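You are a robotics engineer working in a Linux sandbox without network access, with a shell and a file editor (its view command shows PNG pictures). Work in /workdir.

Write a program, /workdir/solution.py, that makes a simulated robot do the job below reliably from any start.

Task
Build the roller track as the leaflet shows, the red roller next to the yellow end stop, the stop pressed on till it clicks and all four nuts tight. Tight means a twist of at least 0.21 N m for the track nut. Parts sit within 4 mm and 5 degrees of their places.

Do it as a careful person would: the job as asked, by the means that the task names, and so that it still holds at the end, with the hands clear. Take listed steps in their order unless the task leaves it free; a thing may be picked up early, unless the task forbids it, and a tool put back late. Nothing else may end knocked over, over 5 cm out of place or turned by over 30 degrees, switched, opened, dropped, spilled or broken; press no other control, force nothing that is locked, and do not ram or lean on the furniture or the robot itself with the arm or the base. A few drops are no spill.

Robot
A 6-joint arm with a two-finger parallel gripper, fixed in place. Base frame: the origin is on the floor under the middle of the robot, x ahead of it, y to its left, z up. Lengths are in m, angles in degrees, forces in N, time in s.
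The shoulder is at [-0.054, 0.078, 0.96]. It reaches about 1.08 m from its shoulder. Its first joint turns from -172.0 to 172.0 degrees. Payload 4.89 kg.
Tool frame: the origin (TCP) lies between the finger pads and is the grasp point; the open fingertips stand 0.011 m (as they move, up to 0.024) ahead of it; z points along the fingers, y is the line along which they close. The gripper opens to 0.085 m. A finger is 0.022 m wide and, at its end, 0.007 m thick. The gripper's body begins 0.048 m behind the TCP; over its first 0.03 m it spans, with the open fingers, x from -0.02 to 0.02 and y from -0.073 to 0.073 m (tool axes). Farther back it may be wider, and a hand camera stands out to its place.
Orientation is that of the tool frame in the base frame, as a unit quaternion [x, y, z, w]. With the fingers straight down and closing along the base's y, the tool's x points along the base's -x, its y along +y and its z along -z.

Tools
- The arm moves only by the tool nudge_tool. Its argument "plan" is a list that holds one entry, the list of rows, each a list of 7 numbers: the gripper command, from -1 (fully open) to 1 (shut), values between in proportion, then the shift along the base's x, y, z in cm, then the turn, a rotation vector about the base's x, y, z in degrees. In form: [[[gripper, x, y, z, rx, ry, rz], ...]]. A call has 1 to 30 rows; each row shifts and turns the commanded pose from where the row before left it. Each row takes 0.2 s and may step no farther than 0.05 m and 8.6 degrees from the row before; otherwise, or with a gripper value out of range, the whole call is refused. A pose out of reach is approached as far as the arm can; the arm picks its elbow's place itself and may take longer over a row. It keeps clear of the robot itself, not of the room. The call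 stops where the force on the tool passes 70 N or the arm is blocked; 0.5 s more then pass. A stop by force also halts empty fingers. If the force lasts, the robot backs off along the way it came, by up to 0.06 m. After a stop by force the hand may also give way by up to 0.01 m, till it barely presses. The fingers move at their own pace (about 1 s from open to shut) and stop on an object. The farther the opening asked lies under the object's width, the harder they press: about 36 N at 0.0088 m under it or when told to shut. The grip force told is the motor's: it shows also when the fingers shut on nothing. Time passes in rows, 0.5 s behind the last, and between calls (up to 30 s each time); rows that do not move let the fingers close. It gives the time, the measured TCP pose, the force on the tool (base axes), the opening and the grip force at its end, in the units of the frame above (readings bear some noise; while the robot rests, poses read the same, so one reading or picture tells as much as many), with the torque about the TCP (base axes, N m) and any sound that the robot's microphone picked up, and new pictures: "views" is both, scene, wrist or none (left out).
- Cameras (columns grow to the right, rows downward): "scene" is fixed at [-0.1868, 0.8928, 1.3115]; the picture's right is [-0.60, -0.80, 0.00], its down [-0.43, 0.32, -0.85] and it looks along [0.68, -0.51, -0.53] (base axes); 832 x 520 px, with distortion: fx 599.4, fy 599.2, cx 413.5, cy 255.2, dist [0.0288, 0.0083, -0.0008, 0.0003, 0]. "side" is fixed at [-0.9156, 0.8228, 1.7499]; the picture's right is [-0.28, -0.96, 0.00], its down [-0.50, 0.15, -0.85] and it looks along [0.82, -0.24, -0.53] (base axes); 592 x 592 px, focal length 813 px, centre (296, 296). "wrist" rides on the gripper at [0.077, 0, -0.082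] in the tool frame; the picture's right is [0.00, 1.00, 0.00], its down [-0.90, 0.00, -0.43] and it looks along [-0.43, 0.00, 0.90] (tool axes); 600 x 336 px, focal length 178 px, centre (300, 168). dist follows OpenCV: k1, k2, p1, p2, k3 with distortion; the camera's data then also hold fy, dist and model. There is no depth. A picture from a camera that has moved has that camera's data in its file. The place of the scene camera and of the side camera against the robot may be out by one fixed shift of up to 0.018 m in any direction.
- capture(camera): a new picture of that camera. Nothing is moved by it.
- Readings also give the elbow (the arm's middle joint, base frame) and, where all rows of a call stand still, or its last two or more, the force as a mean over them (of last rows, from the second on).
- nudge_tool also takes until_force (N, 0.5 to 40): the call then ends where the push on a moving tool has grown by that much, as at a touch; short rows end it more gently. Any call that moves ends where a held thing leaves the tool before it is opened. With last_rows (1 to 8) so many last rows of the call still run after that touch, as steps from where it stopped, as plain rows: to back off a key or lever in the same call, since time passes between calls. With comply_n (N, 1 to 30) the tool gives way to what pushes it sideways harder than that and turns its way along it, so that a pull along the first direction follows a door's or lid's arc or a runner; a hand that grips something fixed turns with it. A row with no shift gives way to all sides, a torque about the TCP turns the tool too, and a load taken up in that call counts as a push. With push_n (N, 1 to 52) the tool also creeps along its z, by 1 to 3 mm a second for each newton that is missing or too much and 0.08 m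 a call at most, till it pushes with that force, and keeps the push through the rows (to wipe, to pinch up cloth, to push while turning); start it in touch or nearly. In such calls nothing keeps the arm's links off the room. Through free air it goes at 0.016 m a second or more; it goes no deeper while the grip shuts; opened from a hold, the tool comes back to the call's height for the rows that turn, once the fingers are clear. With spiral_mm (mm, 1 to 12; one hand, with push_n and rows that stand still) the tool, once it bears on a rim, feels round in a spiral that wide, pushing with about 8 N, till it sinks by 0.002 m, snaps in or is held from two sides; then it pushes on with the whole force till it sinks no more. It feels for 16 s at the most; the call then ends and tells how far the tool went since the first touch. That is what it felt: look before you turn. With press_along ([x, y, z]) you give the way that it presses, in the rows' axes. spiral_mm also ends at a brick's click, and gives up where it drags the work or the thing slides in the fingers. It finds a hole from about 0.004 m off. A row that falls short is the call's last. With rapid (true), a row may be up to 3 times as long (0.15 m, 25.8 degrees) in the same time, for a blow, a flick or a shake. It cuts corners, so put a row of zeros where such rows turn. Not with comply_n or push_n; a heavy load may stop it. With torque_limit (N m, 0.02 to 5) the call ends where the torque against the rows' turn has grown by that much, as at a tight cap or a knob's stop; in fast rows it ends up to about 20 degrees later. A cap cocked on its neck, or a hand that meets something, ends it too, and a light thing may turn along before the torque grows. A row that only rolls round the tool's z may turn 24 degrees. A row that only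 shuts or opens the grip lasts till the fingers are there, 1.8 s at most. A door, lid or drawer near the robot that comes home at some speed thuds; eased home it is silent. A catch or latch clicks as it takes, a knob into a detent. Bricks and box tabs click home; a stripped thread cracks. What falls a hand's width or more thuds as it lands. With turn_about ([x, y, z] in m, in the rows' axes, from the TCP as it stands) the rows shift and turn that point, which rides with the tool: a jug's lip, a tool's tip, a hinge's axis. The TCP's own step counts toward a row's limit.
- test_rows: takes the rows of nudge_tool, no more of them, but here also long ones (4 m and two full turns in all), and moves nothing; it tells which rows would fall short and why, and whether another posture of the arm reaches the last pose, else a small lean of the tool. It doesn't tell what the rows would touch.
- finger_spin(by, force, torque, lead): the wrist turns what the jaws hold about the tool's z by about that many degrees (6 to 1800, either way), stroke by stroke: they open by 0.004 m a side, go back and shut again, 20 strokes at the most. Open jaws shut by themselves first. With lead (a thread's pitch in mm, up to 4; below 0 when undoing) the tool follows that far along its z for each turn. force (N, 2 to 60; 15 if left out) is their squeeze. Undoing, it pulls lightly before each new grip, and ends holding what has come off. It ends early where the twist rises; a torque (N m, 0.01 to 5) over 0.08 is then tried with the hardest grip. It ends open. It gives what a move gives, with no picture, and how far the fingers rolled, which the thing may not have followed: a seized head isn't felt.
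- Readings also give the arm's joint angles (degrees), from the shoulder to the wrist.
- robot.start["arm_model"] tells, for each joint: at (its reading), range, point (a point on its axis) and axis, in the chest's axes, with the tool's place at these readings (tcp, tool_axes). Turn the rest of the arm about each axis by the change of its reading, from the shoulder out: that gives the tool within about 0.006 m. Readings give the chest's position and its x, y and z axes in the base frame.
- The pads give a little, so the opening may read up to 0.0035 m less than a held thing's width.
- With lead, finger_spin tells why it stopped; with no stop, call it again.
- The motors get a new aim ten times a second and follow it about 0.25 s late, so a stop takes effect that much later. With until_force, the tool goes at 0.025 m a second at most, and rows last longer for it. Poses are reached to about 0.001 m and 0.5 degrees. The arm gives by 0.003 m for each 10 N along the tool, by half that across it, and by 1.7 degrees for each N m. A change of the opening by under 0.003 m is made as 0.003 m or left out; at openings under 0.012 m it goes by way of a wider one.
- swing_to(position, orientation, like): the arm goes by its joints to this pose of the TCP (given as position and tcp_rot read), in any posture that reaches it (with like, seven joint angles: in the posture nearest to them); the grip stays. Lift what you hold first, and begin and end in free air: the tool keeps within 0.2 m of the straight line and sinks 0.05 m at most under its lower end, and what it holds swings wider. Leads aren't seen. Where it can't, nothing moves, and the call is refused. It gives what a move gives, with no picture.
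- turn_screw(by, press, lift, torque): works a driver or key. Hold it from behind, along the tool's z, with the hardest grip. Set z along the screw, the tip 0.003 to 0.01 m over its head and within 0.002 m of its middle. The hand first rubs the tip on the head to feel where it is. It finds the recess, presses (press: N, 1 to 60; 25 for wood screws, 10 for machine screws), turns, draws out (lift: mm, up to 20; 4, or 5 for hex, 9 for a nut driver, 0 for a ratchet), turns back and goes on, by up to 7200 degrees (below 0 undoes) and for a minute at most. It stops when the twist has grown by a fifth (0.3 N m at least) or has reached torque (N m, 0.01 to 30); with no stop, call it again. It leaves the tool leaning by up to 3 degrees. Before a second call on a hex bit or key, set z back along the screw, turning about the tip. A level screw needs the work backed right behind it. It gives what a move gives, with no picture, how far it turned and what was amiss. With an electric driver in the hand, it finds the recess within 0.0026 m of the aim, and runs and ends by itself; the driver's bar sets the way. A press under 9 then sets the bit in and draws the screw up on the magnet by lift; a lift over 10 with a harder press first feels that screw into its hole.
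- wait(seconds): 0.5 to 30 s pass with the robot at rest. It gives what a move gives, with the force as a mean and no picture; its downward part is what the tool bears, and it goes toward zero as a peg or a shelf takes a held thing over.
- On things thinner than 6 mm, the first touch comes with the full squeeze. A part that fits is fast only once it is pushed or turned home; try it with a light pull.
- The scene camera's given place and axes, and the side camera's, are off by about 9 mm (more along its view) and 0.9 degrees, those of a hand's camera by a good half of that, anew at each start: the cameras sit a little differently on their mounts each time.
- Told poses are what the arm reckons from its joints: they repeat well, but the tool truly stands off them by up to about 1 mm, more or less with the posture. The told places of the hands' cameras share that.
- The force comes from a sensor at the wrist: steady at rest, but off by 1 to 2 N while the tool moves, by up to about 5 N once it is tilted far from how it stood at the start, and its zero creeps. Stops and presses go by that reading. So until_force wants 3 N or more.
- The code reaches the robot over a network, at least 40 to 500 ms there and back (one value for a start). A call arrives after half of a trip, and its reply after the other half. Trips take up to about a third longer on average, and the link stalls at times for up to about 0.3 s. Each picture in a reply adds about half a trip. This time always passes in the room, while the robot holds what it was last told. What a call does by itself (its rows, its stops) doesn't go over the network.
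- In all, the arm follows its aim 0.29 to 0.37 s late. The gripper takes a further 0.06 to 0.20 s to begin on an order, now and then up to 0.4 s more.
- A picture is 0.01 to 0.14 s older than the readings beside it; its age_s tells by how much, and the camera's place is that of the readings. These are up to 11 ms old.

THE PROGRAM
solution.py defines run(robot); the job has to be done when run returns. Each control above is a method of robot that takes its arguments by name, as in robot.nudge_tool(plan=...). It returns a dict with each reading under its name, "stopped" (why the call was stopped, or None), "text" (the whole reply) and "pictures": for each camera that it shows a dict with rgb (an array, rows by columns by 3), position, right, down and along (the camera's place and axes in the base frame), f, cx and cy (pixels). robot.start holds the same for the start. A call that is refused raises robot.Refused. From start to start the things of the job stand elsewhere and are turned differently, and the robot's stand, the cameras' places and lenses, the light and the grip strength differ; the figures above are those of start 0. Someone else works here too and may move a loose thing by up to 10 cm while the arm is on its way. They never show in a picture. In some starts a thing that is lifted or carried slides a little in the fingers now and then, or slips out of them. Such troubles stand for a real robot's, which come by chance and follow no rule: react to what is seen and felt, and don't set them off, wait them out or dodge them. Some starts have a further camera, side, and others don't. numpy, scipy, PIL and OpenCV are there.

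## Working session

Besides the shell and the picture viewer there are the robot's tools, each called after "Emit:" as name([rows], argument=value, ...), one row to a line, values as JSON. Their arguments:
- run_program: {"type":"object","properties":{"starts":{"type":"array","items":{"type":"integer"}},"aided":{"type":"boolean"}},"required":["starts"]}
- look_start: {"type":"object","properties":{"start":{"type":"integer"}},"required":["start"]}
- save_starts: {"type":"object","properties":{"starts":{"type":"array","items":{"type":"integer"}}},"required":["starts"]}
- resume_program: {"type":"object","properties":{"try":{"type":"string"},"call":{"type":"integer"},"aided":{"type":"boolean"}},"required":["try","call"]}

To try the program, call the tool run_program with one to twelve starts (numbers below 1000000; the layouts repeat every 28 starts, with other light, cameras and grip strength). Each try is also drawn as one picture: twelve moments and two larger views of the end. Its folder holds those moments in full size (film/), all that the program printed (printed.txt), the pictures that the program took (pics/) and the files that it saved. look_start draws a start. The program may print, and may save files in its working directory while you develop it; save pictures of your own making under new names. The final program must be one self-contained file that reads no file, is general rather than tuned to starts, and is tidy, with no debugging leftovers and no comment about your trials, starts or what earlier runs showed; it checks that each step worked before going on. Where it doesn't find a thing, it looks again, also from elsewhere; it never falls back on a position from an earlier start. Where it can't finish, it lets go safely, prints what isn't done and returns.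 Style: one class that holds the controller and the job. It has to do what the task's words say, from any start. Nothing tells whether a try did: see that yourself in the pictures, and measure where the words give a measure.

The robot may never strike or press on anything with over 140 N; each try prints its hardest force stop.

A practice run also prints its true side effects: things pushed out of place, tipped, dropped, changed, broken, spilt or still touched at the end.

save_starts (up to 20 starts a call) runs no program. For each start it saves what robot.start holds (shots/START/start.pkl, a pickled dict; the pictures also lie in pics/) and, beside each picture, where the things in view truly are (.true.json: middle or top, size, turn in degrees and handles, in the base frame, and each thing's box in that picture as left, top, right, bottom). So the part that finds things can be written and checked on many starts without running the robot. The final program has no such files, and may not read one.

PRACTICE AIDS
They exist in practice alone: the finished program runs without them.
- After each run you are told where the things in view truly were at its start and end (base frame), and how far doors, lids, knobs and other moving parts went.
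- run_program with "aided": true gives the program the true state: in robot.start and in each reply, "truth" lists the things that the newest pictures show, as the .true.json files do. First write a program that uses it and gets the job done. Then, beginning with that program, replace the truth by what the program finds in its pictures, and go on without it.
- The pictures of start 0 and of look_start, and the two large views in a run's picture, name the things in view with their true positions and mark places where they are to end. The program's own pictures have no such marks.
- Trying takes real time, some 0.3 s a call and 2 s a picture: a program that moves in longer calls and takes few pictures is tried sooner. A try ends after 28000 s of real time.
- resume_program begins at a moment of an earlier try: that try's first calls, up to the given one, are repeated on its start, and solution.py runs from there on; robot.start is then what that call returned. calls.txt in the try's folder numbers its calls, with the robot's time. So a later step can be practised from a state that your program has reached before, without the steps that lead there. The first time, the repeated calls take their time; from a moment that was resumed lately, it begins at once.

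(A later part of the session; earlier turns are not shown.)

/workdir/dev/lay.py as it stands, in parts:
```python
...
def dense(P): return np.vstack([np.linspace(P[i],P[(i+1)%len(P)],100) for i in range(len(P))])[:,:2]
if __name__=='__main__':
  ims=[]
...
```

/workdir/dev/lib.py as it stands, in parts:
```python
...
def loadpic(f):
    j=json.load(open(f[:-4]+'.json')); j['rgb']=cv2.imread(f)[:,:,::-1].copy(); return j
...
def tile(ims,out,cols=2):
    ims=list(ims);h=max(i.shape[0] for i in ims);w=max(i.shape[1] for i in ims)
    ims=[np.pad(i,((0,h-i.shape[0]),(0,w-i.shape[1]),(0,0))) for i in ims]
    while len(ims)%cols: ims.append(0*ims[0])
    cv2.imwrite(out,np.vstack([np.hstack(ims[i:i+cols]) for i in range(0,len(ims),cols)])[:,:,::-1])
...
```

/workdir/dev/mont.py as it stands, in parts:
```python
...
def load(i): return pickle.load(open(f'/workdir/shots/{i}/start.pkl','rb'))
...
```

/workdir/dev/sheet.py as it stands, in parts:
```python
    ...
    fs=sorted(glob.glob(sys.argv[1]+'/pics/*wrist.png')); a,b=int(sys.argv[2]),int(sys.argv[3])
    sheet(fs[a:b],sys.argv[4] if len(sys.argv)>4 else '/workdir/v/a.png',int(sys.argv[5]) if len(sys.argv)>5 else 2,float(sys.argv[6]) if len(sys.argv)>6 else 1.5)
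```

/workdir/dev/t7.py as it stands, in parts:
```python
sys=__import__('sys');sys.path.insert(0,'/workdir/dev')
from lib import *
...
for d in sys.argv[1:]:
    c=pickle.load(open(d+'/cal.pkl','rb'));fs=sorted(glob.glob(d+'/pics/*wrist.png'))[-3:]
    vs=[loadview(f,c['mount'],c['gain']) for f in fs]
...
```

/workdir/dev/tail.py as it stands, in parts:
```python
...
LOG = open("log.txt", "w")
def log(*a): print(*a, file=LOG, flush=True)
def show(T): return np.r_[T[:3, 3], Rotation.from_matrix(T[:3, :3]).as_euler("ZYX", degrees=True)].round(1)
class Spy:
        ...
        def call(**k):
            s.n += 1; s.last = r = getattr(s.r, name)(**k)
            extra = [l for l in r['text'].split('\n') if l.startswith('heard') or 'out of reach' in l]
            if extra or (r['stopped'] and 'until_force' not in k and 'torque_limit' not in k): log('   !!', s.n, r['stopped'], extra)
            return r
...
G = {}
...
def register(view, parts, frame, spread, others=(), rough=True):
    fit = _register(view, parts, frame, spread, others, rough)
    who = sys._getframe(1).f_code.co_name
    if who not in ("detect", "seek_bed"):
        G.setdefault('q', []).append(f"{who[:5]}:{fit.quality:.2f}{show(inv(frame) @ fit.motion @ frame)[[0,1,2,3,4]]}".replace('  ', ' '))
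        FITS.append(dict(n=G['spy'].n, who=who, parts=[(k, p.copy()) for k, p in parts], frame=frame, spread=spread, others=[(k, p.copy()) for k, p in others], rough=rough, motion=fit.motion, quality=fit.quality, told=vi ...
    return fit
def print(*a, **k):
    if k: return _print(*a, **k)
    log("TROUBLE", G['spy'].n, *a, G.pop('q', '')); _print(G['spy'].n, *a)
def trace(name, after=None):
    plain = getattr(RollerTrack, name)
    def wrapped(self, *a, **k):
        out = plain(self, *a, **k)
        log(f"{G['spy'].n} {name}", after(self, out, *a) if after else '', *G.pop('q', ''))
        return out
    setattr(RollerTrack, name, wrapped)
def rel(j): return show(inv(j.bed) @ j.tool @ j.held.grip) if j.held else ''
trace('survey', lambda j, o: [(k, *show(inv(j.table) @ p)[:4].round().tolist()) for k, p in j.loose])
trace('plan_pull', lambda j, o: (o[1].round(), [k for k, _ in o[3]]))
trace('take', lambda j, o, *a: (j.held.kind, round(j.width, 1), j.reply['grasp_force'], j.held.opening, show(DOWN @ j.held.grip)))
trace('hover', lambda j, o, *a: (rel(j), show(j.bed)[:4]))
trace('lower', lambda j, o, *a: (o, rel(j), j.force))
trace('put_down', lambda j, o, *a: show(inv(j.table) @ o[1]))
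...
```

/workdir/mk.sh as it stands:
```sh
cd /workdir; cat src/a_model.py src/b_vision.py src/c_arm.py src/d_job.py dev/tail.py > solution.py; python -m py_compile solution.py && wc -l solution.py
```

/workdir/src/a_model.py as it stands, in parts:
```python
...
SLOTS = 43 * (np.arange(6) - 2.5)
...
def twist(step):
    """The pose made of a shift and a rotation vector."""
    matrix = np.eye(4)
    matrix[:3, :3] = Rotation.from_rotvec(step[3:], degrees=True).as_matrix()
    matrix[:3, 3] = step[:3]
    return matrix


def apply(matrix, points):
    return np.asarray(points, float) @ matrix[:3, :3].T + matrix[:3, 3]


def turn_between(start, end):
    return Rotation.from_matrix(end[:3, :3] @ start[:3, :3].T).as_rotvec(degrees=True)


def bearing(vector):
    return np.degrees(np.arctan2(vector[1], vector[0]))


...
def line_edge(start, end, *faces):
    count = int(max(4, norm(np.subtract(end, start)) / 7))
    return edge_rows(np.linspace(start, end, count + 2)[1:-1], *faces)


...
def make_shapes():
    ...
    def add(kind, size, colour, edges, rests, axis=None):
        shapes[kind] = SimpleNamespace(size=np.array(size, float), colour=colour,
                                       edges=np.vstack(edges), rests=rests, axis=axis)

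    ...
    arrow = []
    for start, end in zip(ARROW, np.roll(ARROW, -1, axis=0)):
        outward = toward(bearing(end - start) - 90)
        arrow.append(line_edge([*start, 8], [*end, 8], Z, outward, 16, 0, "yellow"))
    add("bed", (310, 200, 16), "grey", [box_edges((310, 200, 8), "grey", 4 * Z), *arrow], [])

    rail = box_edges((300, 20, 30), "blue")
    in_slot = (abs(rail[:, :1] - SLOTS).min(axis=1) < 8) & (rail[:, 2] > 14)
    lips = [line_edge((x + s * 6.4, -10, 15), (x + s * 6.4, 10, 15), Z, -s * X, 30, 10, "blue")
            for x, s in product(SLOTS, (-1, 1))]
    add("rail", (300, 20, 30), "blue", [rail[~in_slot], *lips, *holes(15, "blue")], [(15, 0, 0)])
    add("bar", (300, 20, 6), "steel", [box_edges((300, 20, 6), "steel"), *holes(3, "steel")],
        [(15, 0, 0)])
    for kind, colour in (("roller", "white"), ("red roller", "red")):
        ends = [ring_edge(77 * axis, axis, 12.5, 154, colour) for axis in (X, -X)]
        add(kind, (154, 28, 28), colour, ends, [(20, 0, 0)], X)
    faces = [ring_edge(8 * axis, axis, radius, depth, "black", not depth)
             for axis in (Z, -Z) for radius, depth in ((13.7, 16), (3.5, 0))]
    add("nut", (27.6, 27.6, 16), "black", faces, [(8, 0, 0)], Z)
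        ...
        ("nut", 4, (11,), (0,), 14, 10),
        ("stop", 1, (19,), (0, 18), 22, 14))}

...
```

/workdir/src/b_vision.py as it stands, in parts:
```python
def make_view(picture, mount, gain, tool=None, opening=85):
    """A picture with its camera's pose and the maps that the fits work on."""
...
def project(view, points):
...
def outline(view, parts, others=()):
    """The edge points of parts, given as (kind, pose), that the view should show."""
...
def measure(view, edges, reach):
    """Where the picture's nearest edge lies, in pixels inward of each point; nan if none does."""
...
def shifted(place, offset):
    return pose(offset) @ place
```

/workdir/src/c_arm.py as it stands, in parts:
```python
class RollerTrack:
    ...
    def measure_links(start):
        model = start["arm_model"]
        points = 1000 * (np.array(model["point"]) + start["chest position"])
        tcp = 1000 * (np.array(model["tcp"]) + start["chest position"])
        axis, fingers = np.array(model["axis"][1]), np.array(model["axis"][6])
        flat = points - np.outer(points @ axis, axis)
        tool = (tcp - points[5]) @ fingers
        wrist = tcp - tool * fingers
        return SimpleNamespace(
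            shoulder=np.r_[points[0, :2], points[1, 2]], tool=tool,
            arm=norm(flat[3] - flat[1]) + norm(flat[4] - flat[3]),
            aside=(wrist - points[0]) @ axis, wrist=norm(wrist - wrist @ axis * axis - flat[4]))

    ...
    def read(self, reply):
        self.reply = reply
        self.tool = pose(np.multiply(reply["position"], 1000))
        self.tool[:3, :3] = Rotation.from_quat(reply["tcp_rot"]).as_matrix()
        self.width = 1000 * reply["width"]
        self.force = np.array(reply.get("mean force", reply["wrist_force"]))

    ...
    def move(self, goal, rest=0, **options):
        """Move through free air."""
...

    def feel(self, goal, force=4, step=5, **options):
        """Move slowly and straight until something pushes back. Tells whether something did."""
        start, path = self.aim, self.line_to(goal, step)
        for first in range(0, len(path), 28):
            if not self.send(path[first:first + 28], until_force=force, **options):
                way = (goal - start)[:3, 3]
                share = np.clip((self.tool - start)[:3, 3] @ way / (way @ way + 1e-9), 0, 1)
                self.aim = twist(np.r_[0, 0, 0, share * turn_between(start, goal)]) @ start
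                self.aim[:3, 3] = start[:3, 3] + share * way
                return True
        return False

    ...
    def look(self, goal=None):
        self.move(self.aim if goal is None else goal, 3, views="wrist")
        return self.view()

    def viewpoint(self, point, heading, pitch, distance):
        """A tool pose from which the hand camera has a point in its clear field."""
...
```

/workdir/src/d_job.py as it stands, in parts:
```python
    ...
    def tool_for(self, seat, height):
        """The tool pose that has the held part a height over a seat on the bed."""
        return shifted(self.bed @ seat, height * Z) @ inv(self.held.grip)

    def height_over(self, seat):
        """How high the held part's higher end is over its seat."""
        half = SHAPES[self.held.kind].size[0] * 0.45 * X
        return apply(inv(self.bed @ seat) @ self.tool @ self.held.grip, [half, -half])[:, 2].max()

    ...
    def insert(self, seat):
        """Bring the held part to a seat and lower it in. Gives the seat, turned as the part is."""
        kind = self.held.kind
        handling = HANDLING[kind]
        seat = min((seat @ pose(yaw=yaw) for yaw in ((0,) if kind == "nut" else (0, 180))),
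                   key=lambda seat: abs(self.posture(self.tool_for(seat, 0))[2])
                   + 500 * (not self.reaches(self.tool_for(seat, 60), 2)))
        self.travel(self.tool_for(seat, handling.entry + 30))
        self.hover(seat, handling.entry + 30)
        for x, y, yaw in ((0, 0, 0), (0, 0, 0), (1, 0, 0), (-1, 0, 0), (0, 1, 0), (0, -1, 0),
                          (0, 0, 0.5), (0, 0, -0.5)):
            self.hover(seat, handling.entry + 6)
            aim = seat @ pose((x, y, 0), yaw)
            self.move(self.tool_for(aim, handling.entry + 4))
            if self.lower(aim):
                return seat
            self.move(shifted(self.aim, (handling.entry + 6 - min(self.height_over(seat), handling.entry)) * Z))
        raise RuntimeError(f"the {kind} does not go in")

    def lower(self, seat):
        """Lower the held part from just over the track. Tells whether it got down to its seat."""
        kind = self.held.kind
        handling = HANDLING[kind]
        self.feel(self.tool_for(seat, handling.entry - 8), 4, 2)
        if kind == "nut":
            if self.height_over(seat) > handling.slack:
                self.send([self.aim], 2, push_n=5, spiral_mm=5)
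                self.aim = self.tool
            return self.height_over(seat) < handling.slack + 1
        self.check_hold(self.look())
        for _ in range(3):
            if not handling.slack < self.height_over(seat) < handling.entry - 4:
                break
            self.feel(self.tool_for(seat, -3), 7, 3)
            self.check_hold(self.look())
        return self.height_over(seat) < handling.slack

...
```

```bash
cd /workdir && head -42 runs/013_start0/log.txt | cut -c1-420
```

```text
mount [-0.3  2.   1.4 -0.4 -0.1 -0.1] bed [650.  454.3 740.  -43.8   0.    0. ] miss 0.226 [0.95, 0.67, 0.96, 0.97, 0.91, 0.92, 0.92]
12 survey [('rail', 214.0, -28.0, 16.0, 93.0), ('rail', 261.0, -125.0, 16.0, 89.0), ('roller', -254.0, -93.0, 20.0, 81.0), ('roller', -468.0, -60.0, 20.0, 81.0), ('roller', -297.0, -86.0, 20.0, 81.0), ('roller', -426.0, -66.0, 20.0, 81.0), ('roller', -340.0, -80.0, 20.0, 81.0), ('red roller', -383.0, -74.0, 20.0, 81.0), ('bar', 435.0, -95.0, 15.0, 93.0), ('bar', 379.0, -98.0, 15.0, 93.0), ('nut', -75.0, -145.0, 8.0, 
12 plan_pull (array([-0., -0.,  0.]), [])
12 plan_pull (array([-0., -0.,  0.]), [])
19 take ('rail', 20.1, 36.3, np.float64(32.0), array([ -0.2,   0. , -22.4,  -0. ,  -0. ,  -0. ])) sight:0.76[-0.1 -0.7 0.7 -0.  0. ] check:0.91[ 0.  0.2 -0.1 -0. -0.1] check:0.91[ 0.  0.2 -0.1 -0. -0.1]
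24 hover (array([ -0.7, -87.5, 104.2,  -0.1,  -0. ,  -0.1]), array([650.7, 454.2, 739.9, -43.8])) check:0.87[ 0.3 -0.1 -0.2 0. -0. ] check:0.87[ 0.3 -0.1 -0.2 0. -0. ] track:0.93[ 0.9 0.3 -0. -0.1 0. ] track:0.93[ 1.  0.4 -0.1 -0.1 0. ]
25 hover (array([  0.1, -87.2,  80.4,  -0.1,  -0. ,  -0.1]), array([650.8, 454.2, 739.9, -43.8])) check:0.82[-0.3 -0.2 -0.  0.  0. ] check:0.82[-0.3 -0.2 -0.  0. -0. ] track:0.96[ 0. 0. -0. -0. -0.] track:0.96[ 0.1 0.1 -0.1 -0. -0. ]
28 lower (np.False_, array([  0.2, -86.6,  67.5,  -0.1,   2.7,  -0.1]), array([ 0.09,  0.34, -2.05])) check:0.97[-0.1 -0.3 0.1 -0.  2.5] check:0.97[-0.1 -0.3 0.1 -0.  2.7]
30 hover (array([ -0.3, -86.9,  79.3,  -0.1,   0.4,   0. ]), array([650.9, 454.1, 739.9, -43.8])) check:1.00[ 0.1 -0.1 -0.1 -0.  0.2] check:1.00[ 0.1 -0.1 -0.1 -0.  0.2] track:0.96[ 0.1 0.1 -0. -0. -0. ] track:0.96[ 0.2 0.1 -0.1 -0. -0. ]
33 lower (np.False_, array([  0.2, -86.7,  66.9,  -0.1,   2.9,   0.1]), array([ 0.04,  0.75, -2.48])) check:0.45[ 0.5 -0.2 0.6 0.1 0.2] check:1.00[-0.4 -0.3 -0.3 -0.  2.6]
35 hover (array([  0.3, -87.1,  79.2,  -0.1,  -0.1,  -0.1]), array([650.9, 454.2, 739.9, -43.9])) check:1.00[ 0.1 -0.1 0. -0.1 0. ] check:1.00[ 0.1 -0.1 0.1 -0.1 0.1] track:0.94[-0.1 0. -0.1 -0.  0. ] track:0.94[-0.  0.1 -0.2 -0.  0. ]
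38 lower (np.False_, array([  1. , -86.8,  73.4,  -0.1,   0.1,  -0.1]), array([-0.14,  0.29, -2.32])) check:1.00[ 0.1 -0.  0. -0.1 0. ] check:1.00[ 0.1 -0.  0. -0.1 0.1]
40 hover (array([  0.3, -86.8,  78.8,  -0.1,  -0. ,  -0.1]), array([651. , 454.3, 739.9, -43.8])) check:1.00[ 0. -0.2 -0.1 -0.1 0. ] check:1.00[ 0. -0.2 -0.1 -0.1 -0. ] track:0.94[ 0.  0.1 -0.1 0.  0. ] track:0.94[ 0.1 0.2 -0.2 0.  0. ]
43 lower (np.False_, array([  0.1, -87.2,  69. ,  -0.1,   2.3,  -0. ]), array([ 2.79, -2.07, -4.35])) check:0.64[ 0.3 -0.3 0.2 0.  1. ] check:1.00[-0. -0.3 -0. -0.  2.1]
45 hover (array([  0.6, -86.5,  80.3,  -0.1,   0.5,   0.1]), array([650.6, 454.4, 739.9, -43.9])) check:1.00[-0.2 -0.1 0. -0.  0.5] check:0.97[-0.3 -0.1 0.2 -0.  0.6] track:0.94[-0.4 -0.2 -0.1 -0.1 0. ] track:0.94[-0.4 -0.1 -0.1 -0.1 0. ]
48 lower (np.False_, array([  0.4, -86.6,  73.1,  -0.1,   0.9,   0.1]), array([ 0.  , -0.32, -3.87])) check:0.97[ 0.1 0.1 0. -0.1 0.9] check:0.97[-0.1 0.1 0.2 -0.1 1. ]
50 hover (array([  0.2, -87. ,  79.3,  -0.1,  -0. ,  -0.2]), array([650.8, 454.3, 740. , -43.9])) check:0.98[ 0.1 -0.1 0.2 -0.  0.1] check:0.98[-0. -0.1 0.3 -0.  0.1] track:0.95[ 0.3 0.1 0. -0. -0. ] track:0.95[ 0.3 0.1 0. -0. -0. ]
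55 lower (np.True_, array([  0.5, -88.2,  23.7,  -0.1,   0. ,  -0.2]), array([ 0.08,  0.5 , -2.31])) check:0.99[-0.1 -0.1 -0.1 0.  0.1] check:0.98[-0.1 -0.1 -0.1 0.  0.1] check:1.00[-0.1 -0.2 0.1 0.1 0.1] check:1.00[-0.3 -0.2 0.4 0.1 0.1]
58 confirm ('rail', 121.2) track:0.62[-0.7 -0.2 -0.2 0.  0. ] track:0.62[-0.7 -0.2 -0.2 0.  0. ] confi:0.68[ 0.5 -0.1 0.7 -0.1 -0. ] confi:0.68[ 0.5 -0.1 1. -0.1 0. ]
65 take ('rail', 20.1, 35.7, np.float64(32.0), array([ -0.8,   0. , -21. ,  -0. ,  -0.1,  -0. ])) sight:0.78[0.5 0.2 0.5 0. 0. ] check:0.96[-0.2 0.2 0.1 -0. -0.1] check:0.89[-0.4 0.1 0.3 -0.  0. ]
70 hover (array([ -0.3,  90.1, 102.5,  -0.2,   0.4,  -0.3]), array([649.9, 453.6, 740.1, -43.8])) check:0.86[-0. -0.4 -0.1 0.1 0.2] check:0.86[-0. -0.4 -0.  0.1 0.3] track:0.67[ 0.5 -1.  0.2 0.1 -0. ] track:0.68[ 0.5 -0.9 0.2 0.1 -0. ]
71 hover (array([ 0. , 89.8, 78.8, -0.1, -0.1, -0.2]), array([649.7, 453.6, 740.2, -43.8])) check:0.86[-0.2 -0.3 -0. -0. -0.1] check:0.86[-0.2 -0.3 -0. -0. -0.1] track:0.69[-0.2 -0.1 0.3 0.  0. ] track:0.69[-0.2 0.  0.4 0. -0. ]
80 lower (np.False_, array([ 0.5, 89.6, 52. ,  0. ,  3.2,  0.1]), array([ 0.37, -0.18, -2.04])) check:0.86[ 0.2 -0.1 0.2 0.1 0.1] check:0.86[ 0.2 -0.1 0.2 0.1 0.1] check:0.53[ 0.5 -0.  0.3 0.1 0.7] check:0.90[-0.2 -0.1 -0.8 -0.  2.9] check:0.89[ 0.1 -0.2 0.3 -0.  0.6] check:0.90[-0. -0.2 0.5 -0.  0.7] check:0.90[-0.2 -0.1 0.2 -0.  0.7] check:0.90[-0.3 -0.1 0.3 -0.  0.8]
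82 hover (array([ 0.3, 89.9, 79.4,  0. , -1.5, -0. ]), array([649.8, 453.5, 740.1, -43.8])) check:0.97[-0.1 -0.3 0. -0.1 0. ] check:0.97[-0.1 -0.3 0. -0.1 0. ] track:0.67[ 0.2 -0.  0.1 0. -0. ] track:0.67[ 0.2 0.  0.1 0. -0. ]
91 lower (np.False_, array([ 0.4, 89.7, 60. , -0.1, -0. ,  0.1]), array([ 0.24, -0.35, -1.64])) check:0.97[-0. -0.2 0.2 -0.  0.1] check:0.97[-0.1 -0.2 0.3 -0.  0.1] check:0.96[ 0.1 -0.3 -0.1 -0.  1. ] check:0.96[ 0. -0.3 0.1 -0.  1.1] check:0.93[ 0. -0.2 -0. -0.  0.2] check:0.93[-0.1 -0.2 0.1 -0.  0.2] check:0.89[ 0.2 -0.  0.  0.  0.1] check:0.89[ 0.2 -0. -0.  0.  0.1]
93 hover (array([ 0. , 89.3, 79.1,  0.1, -1.9, -0.2]), array([649.8, 453.7, 740. , -43.8])) check:0.87[-0.3 0.1 0.3 -0.1 -0.1] check:0.97[-0.5 0.1 0.5 -0.1 -0.1] track:0.67[-0.2 0.2 0. -0.  0. ] track:0.67[-0.2 0.2 0.1 -0.  0. ]
96 lower (np.False_, array([ 0.8, 89.6, 72.3,  0. , -0.3, -0.3]), array([-1.98,  2.11, -5.1 ])) check:0.62[ 0.3 -0.1 0.  0.  0.6] check:0.94[-0. -0.1 -0.5 0.1 1.7]
98 hover (array([ 0.1, 90.1, 79.8, -0.1, -1.8, -0.1]), array([649.6, 453.3, 740. , -43.8])) check:0.94[ 0.1 -0.2 0.3 0. -0.1] check:0.94[ 0. -0.2 0.4 0. -0.1] track:0.67[ 0.2 -0.4 0.  0. -0. ] track:0.67[ 0.2 -0.4 0.  0. -0. ]
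101 lower (np.False_, array([-0.5, 89.6, 65.9, -0. , -1.8,  0. ]), array([ 0.65, -0.42, -3.5 ])) check:0.97[-0.1 -0. -0.1 0.  0.1] check:0.97[-0.1 -0. -0.1 0.  0.1]
103 hover (array([ 0.6, 89.7, 80.1,  0. , -1.9,  0. ]), array([649.7, 453.5, 740. , -43.8])) check:0.94[-0.1 -0.1 0.2 0. -0.1] check:0.94[-0.2 -0.1 0.3 0. -0. ] track:0.68[-0.  0.2 0.1 -0. -0. ] track:0.68[-0.1 0.2 0.1 -0. -0. ]
106 lower (np.False_, array([ 0.3, 90.1, 68.8,  0.1, -1.8, -0.2]), array([-0.51, -0.66, -3.79])) check:0.94[ 0.2 -0. -0.1 0.  0.1] check:0.93[ 0.3 -0. -0.2 0.  0. ]
108 hover (array([ 0.3, 89.7, 79.9, -0.3, -1.7, -0.2]), array([649.8, 453.3, 740.1, -43.8])) check:0.94[-0.1 -0.1 0.  0. -0. ] check:0.94[-0.2 -0.1 0.1 0. -0. ] track:0.67[ 0.2 -0.  0.2 -0. -0. ] track:0.67[ 0.2 0.1 0.2 -0. -0. ]
111 lower (np.False_, array([ 0. , 88.7, 66.4, -0.3, -1.6, -0.2]), array([-0.02,  0.06, -3.28])) check:0.94[ 0.2 -0.2 -0.1 0.1 0.1] check:0.94[ 0.3 -0.2 -0.2 0.1 0. ]
113 hover (array([ 0.1, 90. , 80.5, -0.3, -1.8, -0.2]), array([649.5, 453.4, 740. , -43.8])) check:0.97[-0.3 -0.4 0.  0. -0.1] check:0.97[-0.4 -0.4 0.1 0. -0.1] track:0.70[-0.2 -0.2 0.1 0. -0. ] track:0.70[-0.3 -0.2 0.1 0. -0. ]
116 lower (np.False_, array([-0. , 89.7, 66.6,  0.1, -1.6, -0.2]), array([-0.29,  0.32, -3.32])) check:0.94[-0.2 -0.7 0.1 0.1 0.1] check:0.94[-0.2 -0.7 0.2 0.1 0.1]
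118 hover (array([-0. , 89.1, 80.3,  0.1, -1.7, -0.2]), array([649.8, 453.6, 740. , -43.8])) check:0.91[ 0.  0.  0.1 0. -0. ] check:0.91[-0.  0.  0.1 0. -0. ] track:0.68[ 0.  0.3 0.  0. -0. ] track:0.68[ 0.  0.3 0.  0. -0. ]
121 lower (np.False_, array([ 0. , 89. , 66.4, -0.4, -2. , -0.2]), array([-1.23, -0.48, -3.86])) check:0.94[ 0.4 -0.4 -0.2 0.1 0.1] check:0.94[ 0.5 -0.4 -0.4 0.1 0. ]
TROUBLE 122 the far rail: the rail does not go in 
131 put_down [-505.2 -213.2   15.   126.8   -0.    -0. ] check:1.00[-0.1 0.5 0.3 -0. -0.3] check:1.00[-0.1 0.5 0.3 -0. -0.2]
135 survey [('rail', -507.0, -213.0, 15.0, 127.0), ('roller', -297.0, -87.0, 20.0, 81.0), ('roller', -425.0, -67.0, 20.0, 81.0), ('roller', -254.0, -93.0, 20.0, 81.0), ('roller', -340.0, -80.0, 20.0, 81.0), ('roller', -468.0, -60.0, 20.0, 81.0), ('red roller', -382.0, -74.0, 20.0, 82.0), ('bar', 435.0, -95.0, 15.0, 93.0), ('bar', 379.0, -98.0, 15.0, 93.0), ('nut', 1.0, -209.0, 8.0, 0.0), ('nut', -75.0, -145.0, 8.0, -
143 take ('rail', 20.1, 35.5, np.float64(32.0), array([ -3.9,   0. , -21.7,  -0. ,   1.8,  -0. ])) sight:0.91[ 0.9 -0.7 1.1 -0. -0. ] sight:0.91[ 0. -0.1 -0.1 0.  0. ] check:0.90[ 0.1 0.4 0.2 -0.1 -0. ] check:0.90[ 0.1 0.4 0.2 -0.1 -0. ]
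148 hover (array([ -2.7,  90.5, 103. ,  -0.3,  -1.9,  -0.2]), array([649.8, 453.8, 740. , -43.8])) check:0.83[-0.5 -0.2 -0.  0.  0.1] check:0.83[-0.5 -0.2 0.  0.  0.1] track:0.67[ 0.6 -0.4 0.1 0.1 -0. ] track:0.67[ 0.6 -0.4 0.1 0.1 -0. ]
```

```bash
cd /workdir && ls runs/013_start0/pics | grep png | head -30 | tr '\n' ' '; cat > dev/vf.py <<'EOF'
"""vf.py RUN [scale cols] call[:who] ...  draws logged fits"""
sys=__import__('sys');sys.path.insert(0,'/workdir/dev')
from lib import *
def pics(d):
    return [(f,np.array(json.load(open(f[:-4]+'.json'))['position'])*1000) for f in sorted(glob.glob(d+'/pics/*wrist.png'))]
def view_of(d,F,P):
    c=[f for f,p in P if norm(p-F['told'][:3,3])<1e-3]
    f=min(c,key=lambda f:abs(int(f.split('/')[-1].split('_')[0])-F['n']))
    return make_view(loadpic(f),inv(F['told'])@F['camera'],F['gain'],F['tool'],F['width'])
if __name__=='__main__':
    d=glob.glob('/workdir/runs/'+sys.argv[1]+'*')[0];sc=float(sys.argv[2]);cols=int(sys.argv[3])
    FS=pickle.load(open(d+'/fits.pkl','rb'));P=pics(d);ims=[]
    for a in sys.argv[4:]:
        n,*w=a.split(':');n=max(F['n'] for F in FS if F['n']<=int(n))
        fs=[F for F in FS if F['n']==n and (not w or F['who'].startswith(w[0]))]
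        v=view_of(d,[F for F in FS if F['n']==n][0],P)
        best={}
        for F in fs:
            if F['who'] not in best or F['quality']>best[F['who']]['quality']+.05: best[F['who']]=F
        im=v.rgb.clip(0,255).astype('u1');im=cv2.resize(im,None,fx=sc,fy=sc,interpolation=cv2.INTER_CUBIC)
        for i,F in enumerate(best.values()):
            e=outline(v,[(k,F['motion']@p) for k,p in F['parts']],F['others']);m=measure(v,e,1.5)
            for p,s,x in zip(e.pixels,e.sharp,m): cv2.circle(im,tuple(((p+.5)*sc-.5).round().astype(int).tolist()),1,((0,255,0) if abs(x)<.9 else (255,0,0)) if s else (255,255,0),-1)
            cv2.putText(im,f"{n} {F['who']} {F['quality']:.2f}",(5,20+20*i),0,.6,(0,255,255),2)
        ims.append(im)
    tile(ims,'/workdir/v/a.png',cols)
EOF
python dev/vf.py 013 1.6 2 19 25 58 71
```

```text
000_scene.png 000_side.png 000_wrist.png 002_wrist.png 004_wrist.png 005_wrist.png 006_wrist.png 008_wrist.png 009_wrist.png 011_wrist.png 012_wrist.png 014_wrist.png 015_wrist.png 017_wrist.png 020_wrist.png 026_wrist.png 032_wrist.png 033_wrist.png 037_wrist.png 040_wrist.png 044_wrist.png 046_wrist.png 050_wrist.png 052_wrist.png 056_wrist.png 059_wrist.png 062_wrist.png 065_wrist.png 069_wrist.png 071_wrist.png 
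```

View /workdir/v/a.png

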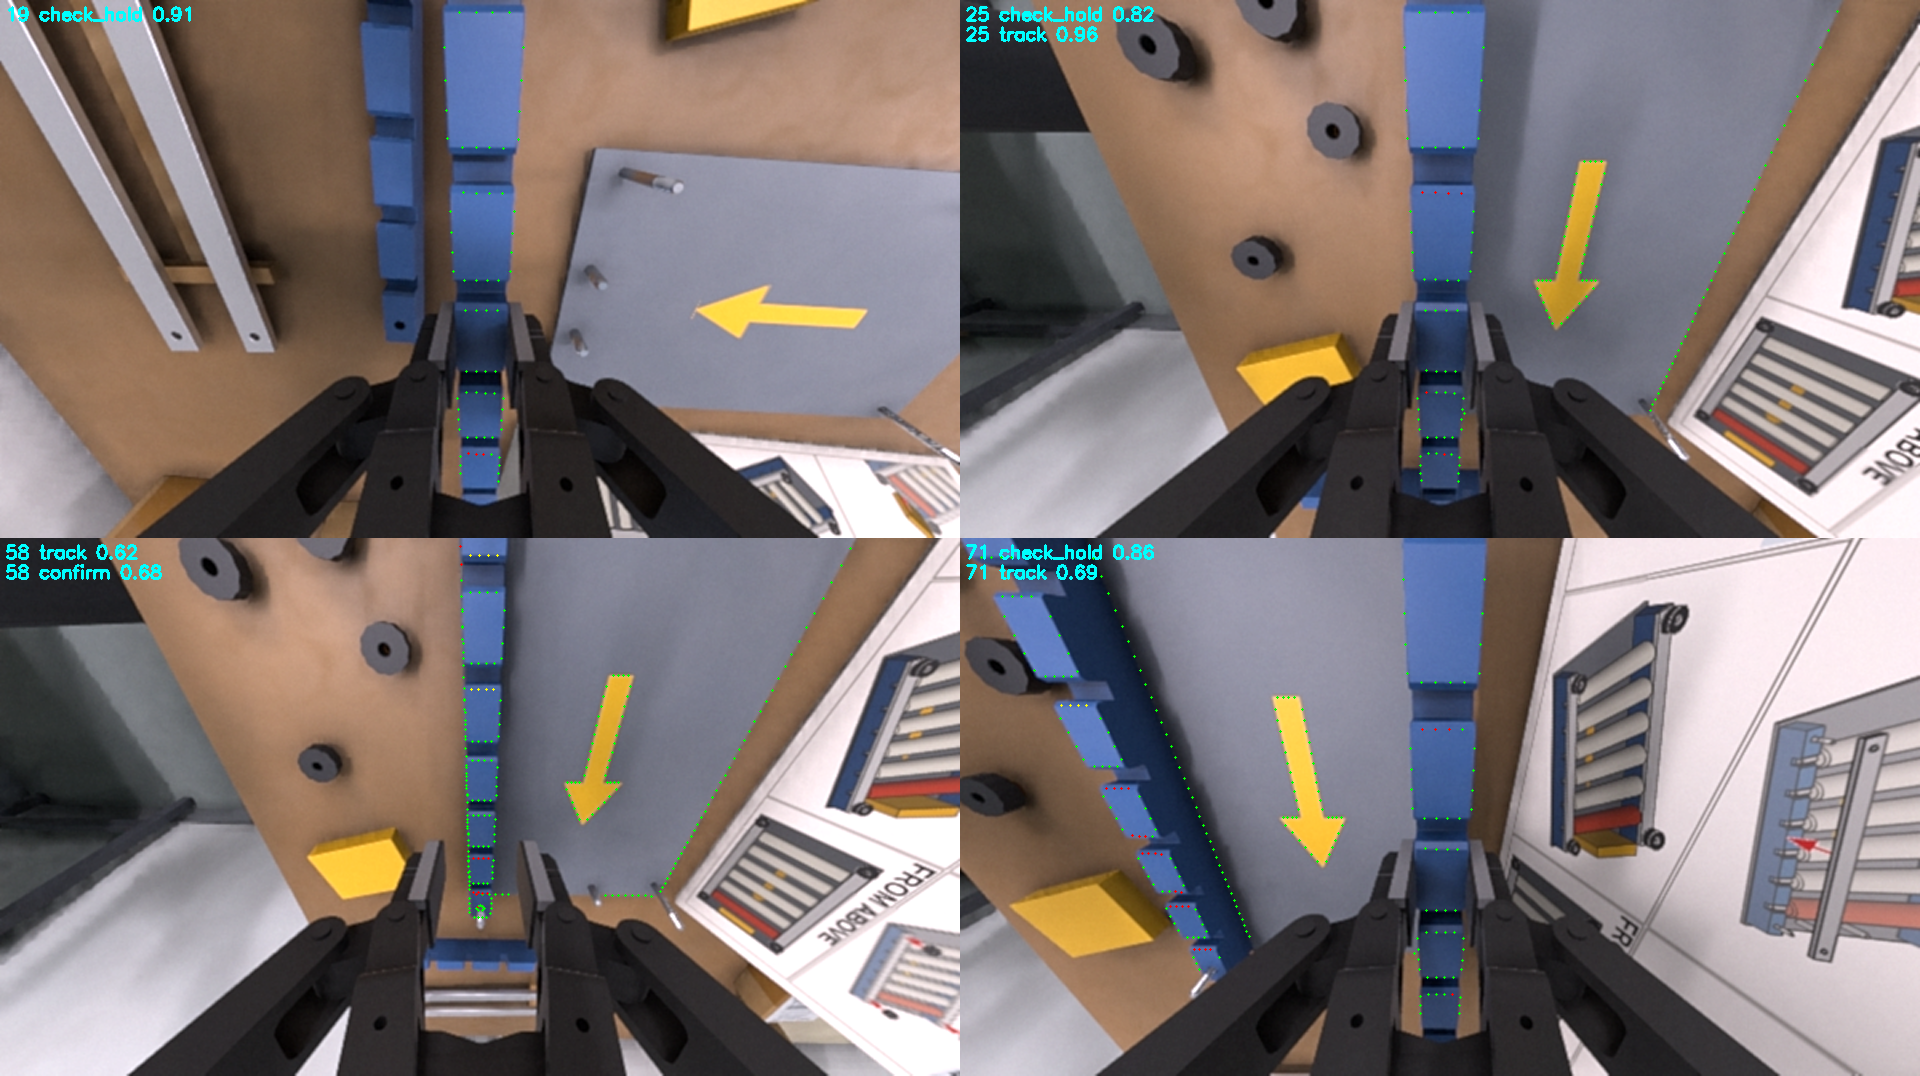

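```bash
cd /workdir && cat > dev/t8.py <<'EOF'
sys=__import__('sys');sys.path.insert(0,'/workdir/dev')
from vf import *
d='/workdir/runs/013_start0';FS=pickle.load(open(d+'/fits.pkl','rb'));P=pics(d)
ims=[]
# side face of the built rail, rectified
for n in (70,71,148):
    F=[F for F in FS if F['n']==n and F['who']=='track'][0];v=view_of(d,F,P);T=F['motion']@F['parts'][1][1]
    s=np.sign(apply(inv(T),v.camera[:3,3])[1])
    xs,zs=np.meshgrid(np.arange(-90,90,.1),np.arange(20,-5,-.1))
    px=project(v,apply(T,np.dstack([xs,0*xs+10*s,zs]))).astype('f4')
    im=(cv2.remap(v.rgb,px[...,0],px[...,1],cv2.INTER_CUBIC)*1.6).clip(0,255).astype('u1')
    for x in SLOTS:
        for dx in (-6.4,-4.5,4.5,6.4): cv2.line(im,(int((x+dx+90)*10),0),(int((x+dx+90)*10),40),(255,0,0))
    for z in (15,12,9,6,3): cv2.line(im,(0,(20-z)*10),(40,(20-z)*10),(255,0,0)); cv2.line(im,(880,(20-z)*10),(920,(20-z)*10),(255,0,0))
    ims.append(im)
for n in (19,71):
    F=[F for F in FS if F['n']==n and F['who']=='check_hold'][0];v=view_of(d,F,P);T=F['motion']@F['parts'][0][1]
    xs,ys=np.meshgrid(np.arange(-120,60,.1),np.arange(-8,8,.1))
    px=project(v,apply(T,np.dstack([xs,ys,0*xs+15]))).astype('f4')
    im=(cv2.remap(v.rgb,px[...,0],px[...,1],cv2.INTER_CUBIC)*1.3).clip(0,255).astype('u1')
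    for x in SLOTS:
        for dx in (-6.4,6.4): cv2.line(im,(int((x+dx+120)*10),0),(int((x+dx+120)*10),40),(255,0,0))
    print(apply(inv(T),v.camera[:3,3]));ims.append(im)
tile(ims,'v/a.png',1)
EOF
python dev/t8.py
```

```text
[-74.70677521  -0.60242801 103.73107869]
[-73.87141624  -0.25564294 102.09525366]
```

View /workdir/v/a.png

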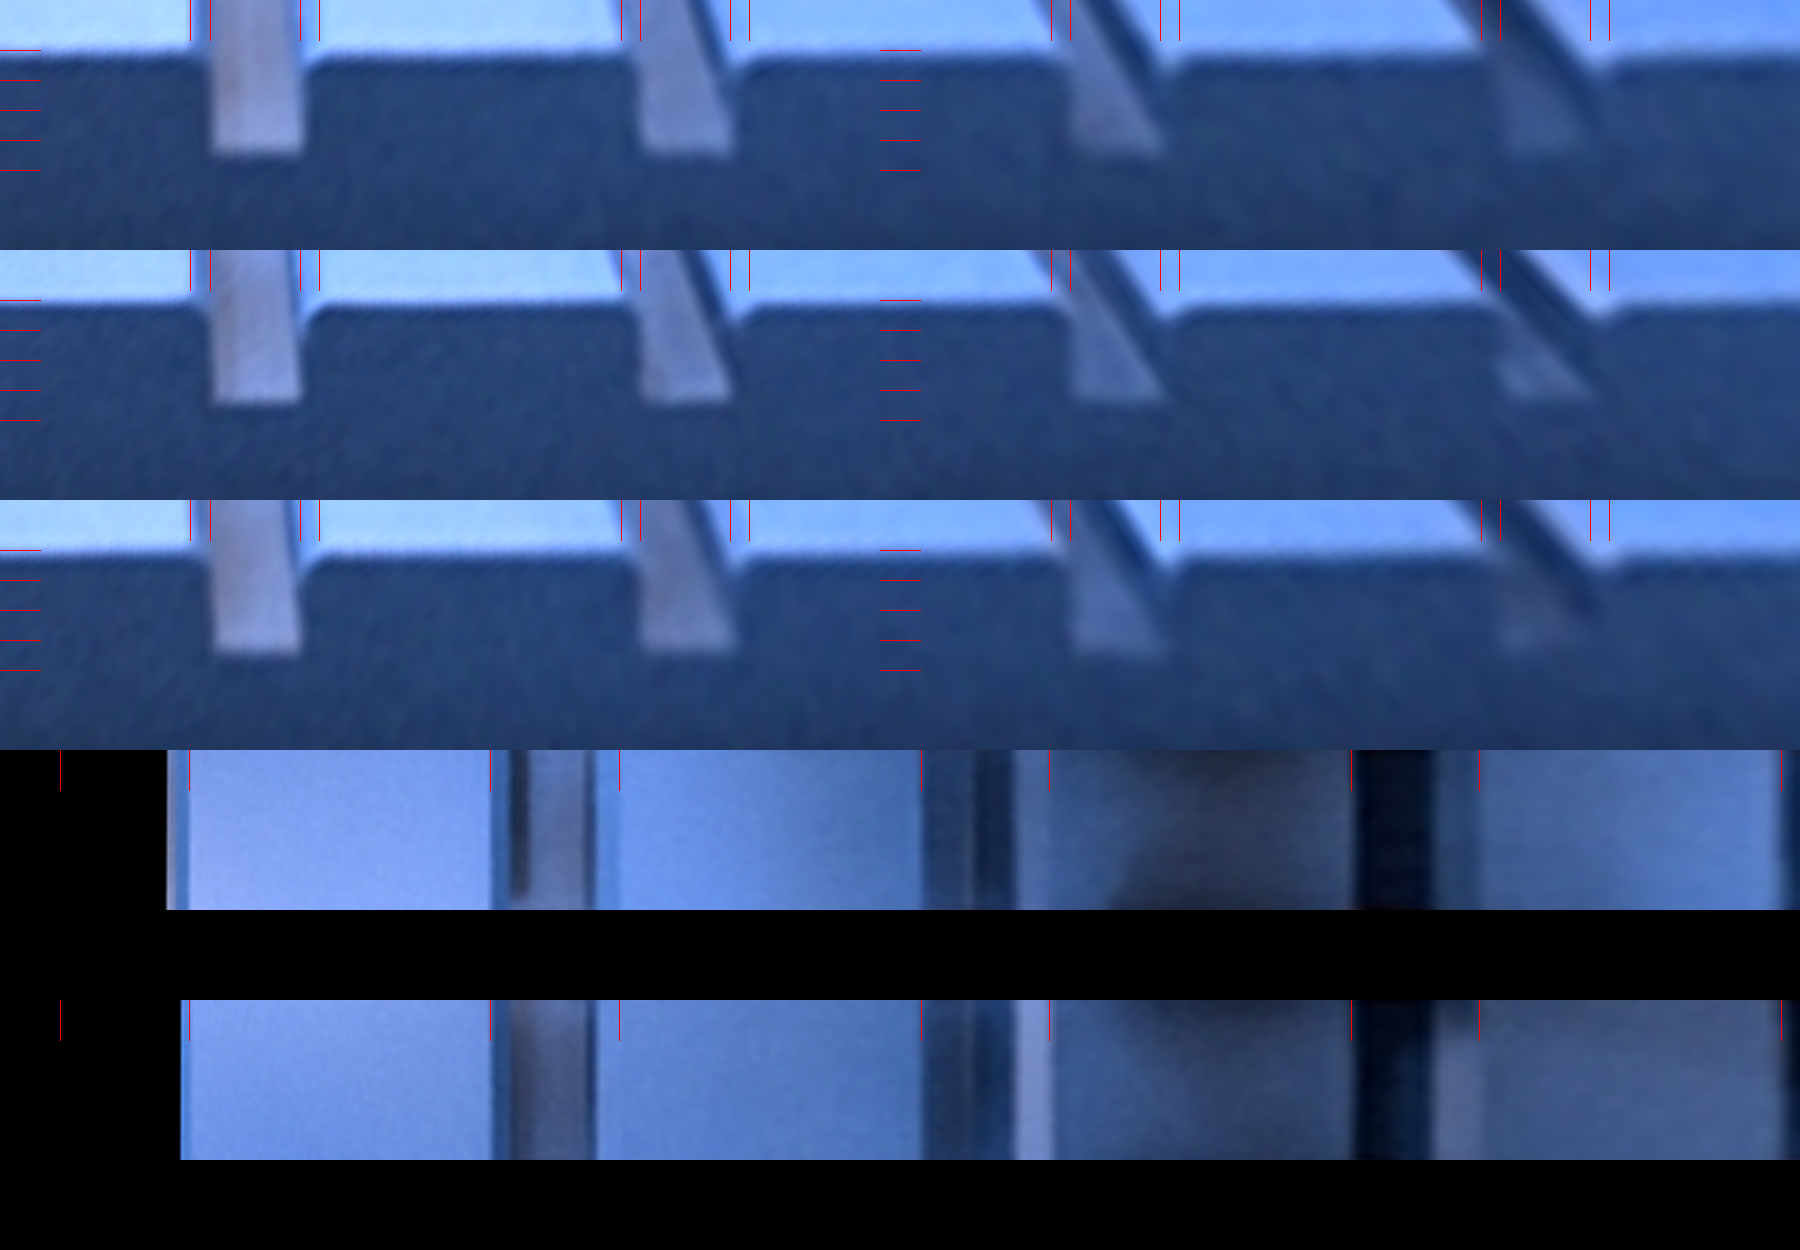

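```bash
cd /workdir && python - <<'EOF'
p='src/a_model.py';s=open(p).read()
a=s.index('    lips = [line_edge');b=s.index('    add("rail"')
s=s[:a]+'''    lips = []
    for x, side in product(SLOTS, (X, -X)):
        lip, foot = x * X + 6.5 * side + 15 * Z, x * X + 4.5 * side + 13 * Z
        lips += [line_edge(lip - 10 * Y, lip + 10 * Y, side + 0.2 * Z, -side, 30, 0, "blue"),
                 line_edge(foot - 10 * Y, foot + 10 * Y, -side, Z, 8, 0, "blue")]
'''+s[b:]
s=s.replace('("stop", 1, (19,), (0, 18), 22, 14)','("stop", 1, (19,), (0, 18), 22, 5)')
s=s.replace('''def bearing(vector):''','''def blend(start, end, share):
    place = twist(np.r_[0, 0, 0, share * turn_between(start, end)]) @ start
    place[:3, 3] = (start + share * (end - start))[:3, 3]
    return place


def bearing(vector):''')
open(p,'w').write(s)
p='src/c_arm.py';s=open(p).read()
s=s.replace('''                self.aim = twist(np.r_[0, 0, 0, share * turn_between(start, goal)]) @ start
                self.aim[:3, 3] = start[:3, 3] + share * way
''','''                self.aim = blend(start, goal, share)
''')
s=s.replace('''    def feel(self''','''    def settle(self, goal):
        """Move to a pose exactly, correcting by the readings."""
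        for _ in range(4):
            self.move(goal, 2)
            self.aim = blend(self.aim, self.tool, 0.6)
            if norm((self.tool - goal)[:2, 3]) + 2 * norm(turn_between(self.tool, goal)) < 1.3:
                break

    def feel(self''')
s=s.replace('''        self.move(self.aim if goal is None else goal, 3, views="wrist")
''','''        self.move(self.aim if goal is None else goal, 3, views="wrist")
        if goal is not None:
            self.aim = blend(self.aim, self.tool, 0.8)
''')
open(p,'w').write(s)
p='src/d_job.py';s=open(p).read()
s=s.replace("self.move(self.tool_for(aim, handling.entry + 4))","self.settle(self.tool_for(aim, handling.entry + 4))")
s=s.replace("self.feel(self.tool_for(seat, handling.entry - 8), 4, 2)","self.feel(shifted(self.aim, -12 * Z), 4, 2)")
s=s.replace("self.feel(self.tool_for(seat, -3), 7, 3)","self.feel(shifted(self.aim, -(self.height_over(seat) + 3) * Z), 7, 3)")
open(p,'w').write(s)
p='dev/tail.py';s=open(p).read()
s=s.replace('''        G.setdefault('q', []).append(f"{who[:5]}:{fit.quality:.2f}{show(inv(frame) @ fit.motion @ frame)[[0,1,2,3,4]]}".replace('  ', ' '))
''','''        d = show(inv(frame) @ fit.motion @ frame)[:5]
        G.setdefault('q', []).append(f"{who[:2]}{fit.quality:.2f}".replace('0.', '.') + (str(d).replace('  ', ' ') if abs(d).max() > .9 else ''))
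''')
s=s.replace("def log(*a): print(*a, file=LOG, flush=True)","""def flat(a): return ' '.join(map(flat, a)) if isinstance(a, tuple) else str(a.tolist()).replace(', ', ' ') if isinstance(a, np.ndarray) else str(a)
def log(*a): print(flat(a), file=LOG, flush=True)""")
s=s.replace("[(k, *show(inv(j.table) @ p)[:4].round().tolist()) for k, p in j.loose])","tuple((k, show(inv(j.table) @ p)[:4].round().astype(int)) for k, p in j.loose))")
s=s.replace("trace('hover', lambda j, o, *a: (rel(j), show(j.bed)[:4]))","trace('settle', lambda j, o, *a: (rel(j), show(j.bed)[:4]))")
s=s.replace("(o, rel(j), j.force))","(o, rel(j), j.force.round(1)))")
open(p,'w').write(s)
EOF
sh mk.sh
```

```text
1327 solution.py
```

Emit:
run_program(starts=[0])

```text
start 0: the program ran to its end; ended at 562 s after 273 calls; force stops 0; side effects: none; picture: runs/014_start0/film.png
truly, at the start (base frame, m): track bed middle [0.651, 0.454, 0.769], turned -44.0 degrees; side rail middle [0.785, 0.285, 0.755], turned 49.0 degrees; keeper bar middle [0.857, 0.122, 0.755], turned 49.0 degrees; side rail middle [0.753, 0.184, 0.755], turned 45.0 degrees; keeper bar middle [0.899, 0.085, 0.755], turned 49.0 degrees; track roller middle [0.351, 0.632, 0.76], turned -53.0 degrees; track roller middle [0.377, 0.598, 0.76], turned -53.0 degrees; track roller middle [0.404, 0.564, 0.76], turned -53.0 degrees; track roller middle [0.273, 0.734, 0.76], turned -53.0 degrees; track roller middle [0.299, 0.7, 0.76], turned -53.0 degrees; brake roller middle [0.325, 0.666, 0.76], turned -53.0 degrees; track nut middle [0.442, 0.422, 0.748], turned -175.0 degrees; track nut middle [0.413, 0.367, 0.748], turned 21.0 degrees; track nut middle [0.507, 0.302, 0.748], turned -45.0 degrees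; track nut middle [0.496, 0.401, 0.748], turned -24.0 degrees; end stop middle [0.594, 0.234, 0.749], turned 152.0 degrees
truly, at the end (base frame, m): track bed middle [0.651, 0.454, 0.769], turned -44.0 degrees; side rail middle [0.589, 0.391, 0.763], turned -44.0 degrees; keeper bar middle [0.711, 0.517, 0.781], turned -44.0 degrees; side rail middle [0.711, 0.518, 0.763], turned -44.0 degrees; keeper bar middle [0.59, 0.39, 0.784], turned -44.0 degrees; track roller middle [0.634, 0.469, 0.772], turned -44.0 degrees; track roller middle [0.604, 0.498, 0.772], turned -44.0 degrees; track roller middle [0.572, 0.528, 0.772], turned -44.0 degrees; track roller middle [0.696, 0.41, 0.772], turned -44.0 degrees; track roller middle [0.665, 0.44, 0.772], turned -44.0 degrees; brake roller middle [0.728, 0.381, 0.772], turned -44.0 degrees; track nut middle [0.442, 0.422, 0.748], turned -175.0 degrees; track nut middle [0.413, 0.367, 0.748], turned 21.0 degrees; track nut middle [0.507, 0.302, 0.748], turned -45.0 degrees; track nut middle [0.496, 0.401, 0.748], turned -24.0 degrees; end stop middle [0.594, 0.234, 0.749], turned 152.0 degrees
16 the near rail: something is in the way to the rail
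255 a keeper bar: the bar does not sit right
259 a keeper bar: the gripper can't get at the bar
263 a keeper bar: the gripper can't get at the bar
267 a keeper bar: the gripper can't get at the bar
270 a keeper bar: the gripper can't get at the bar
273 a keeper bar: the gripper can't get at the bar
FAILED RuntimeError: a keeper bar is not in place
```

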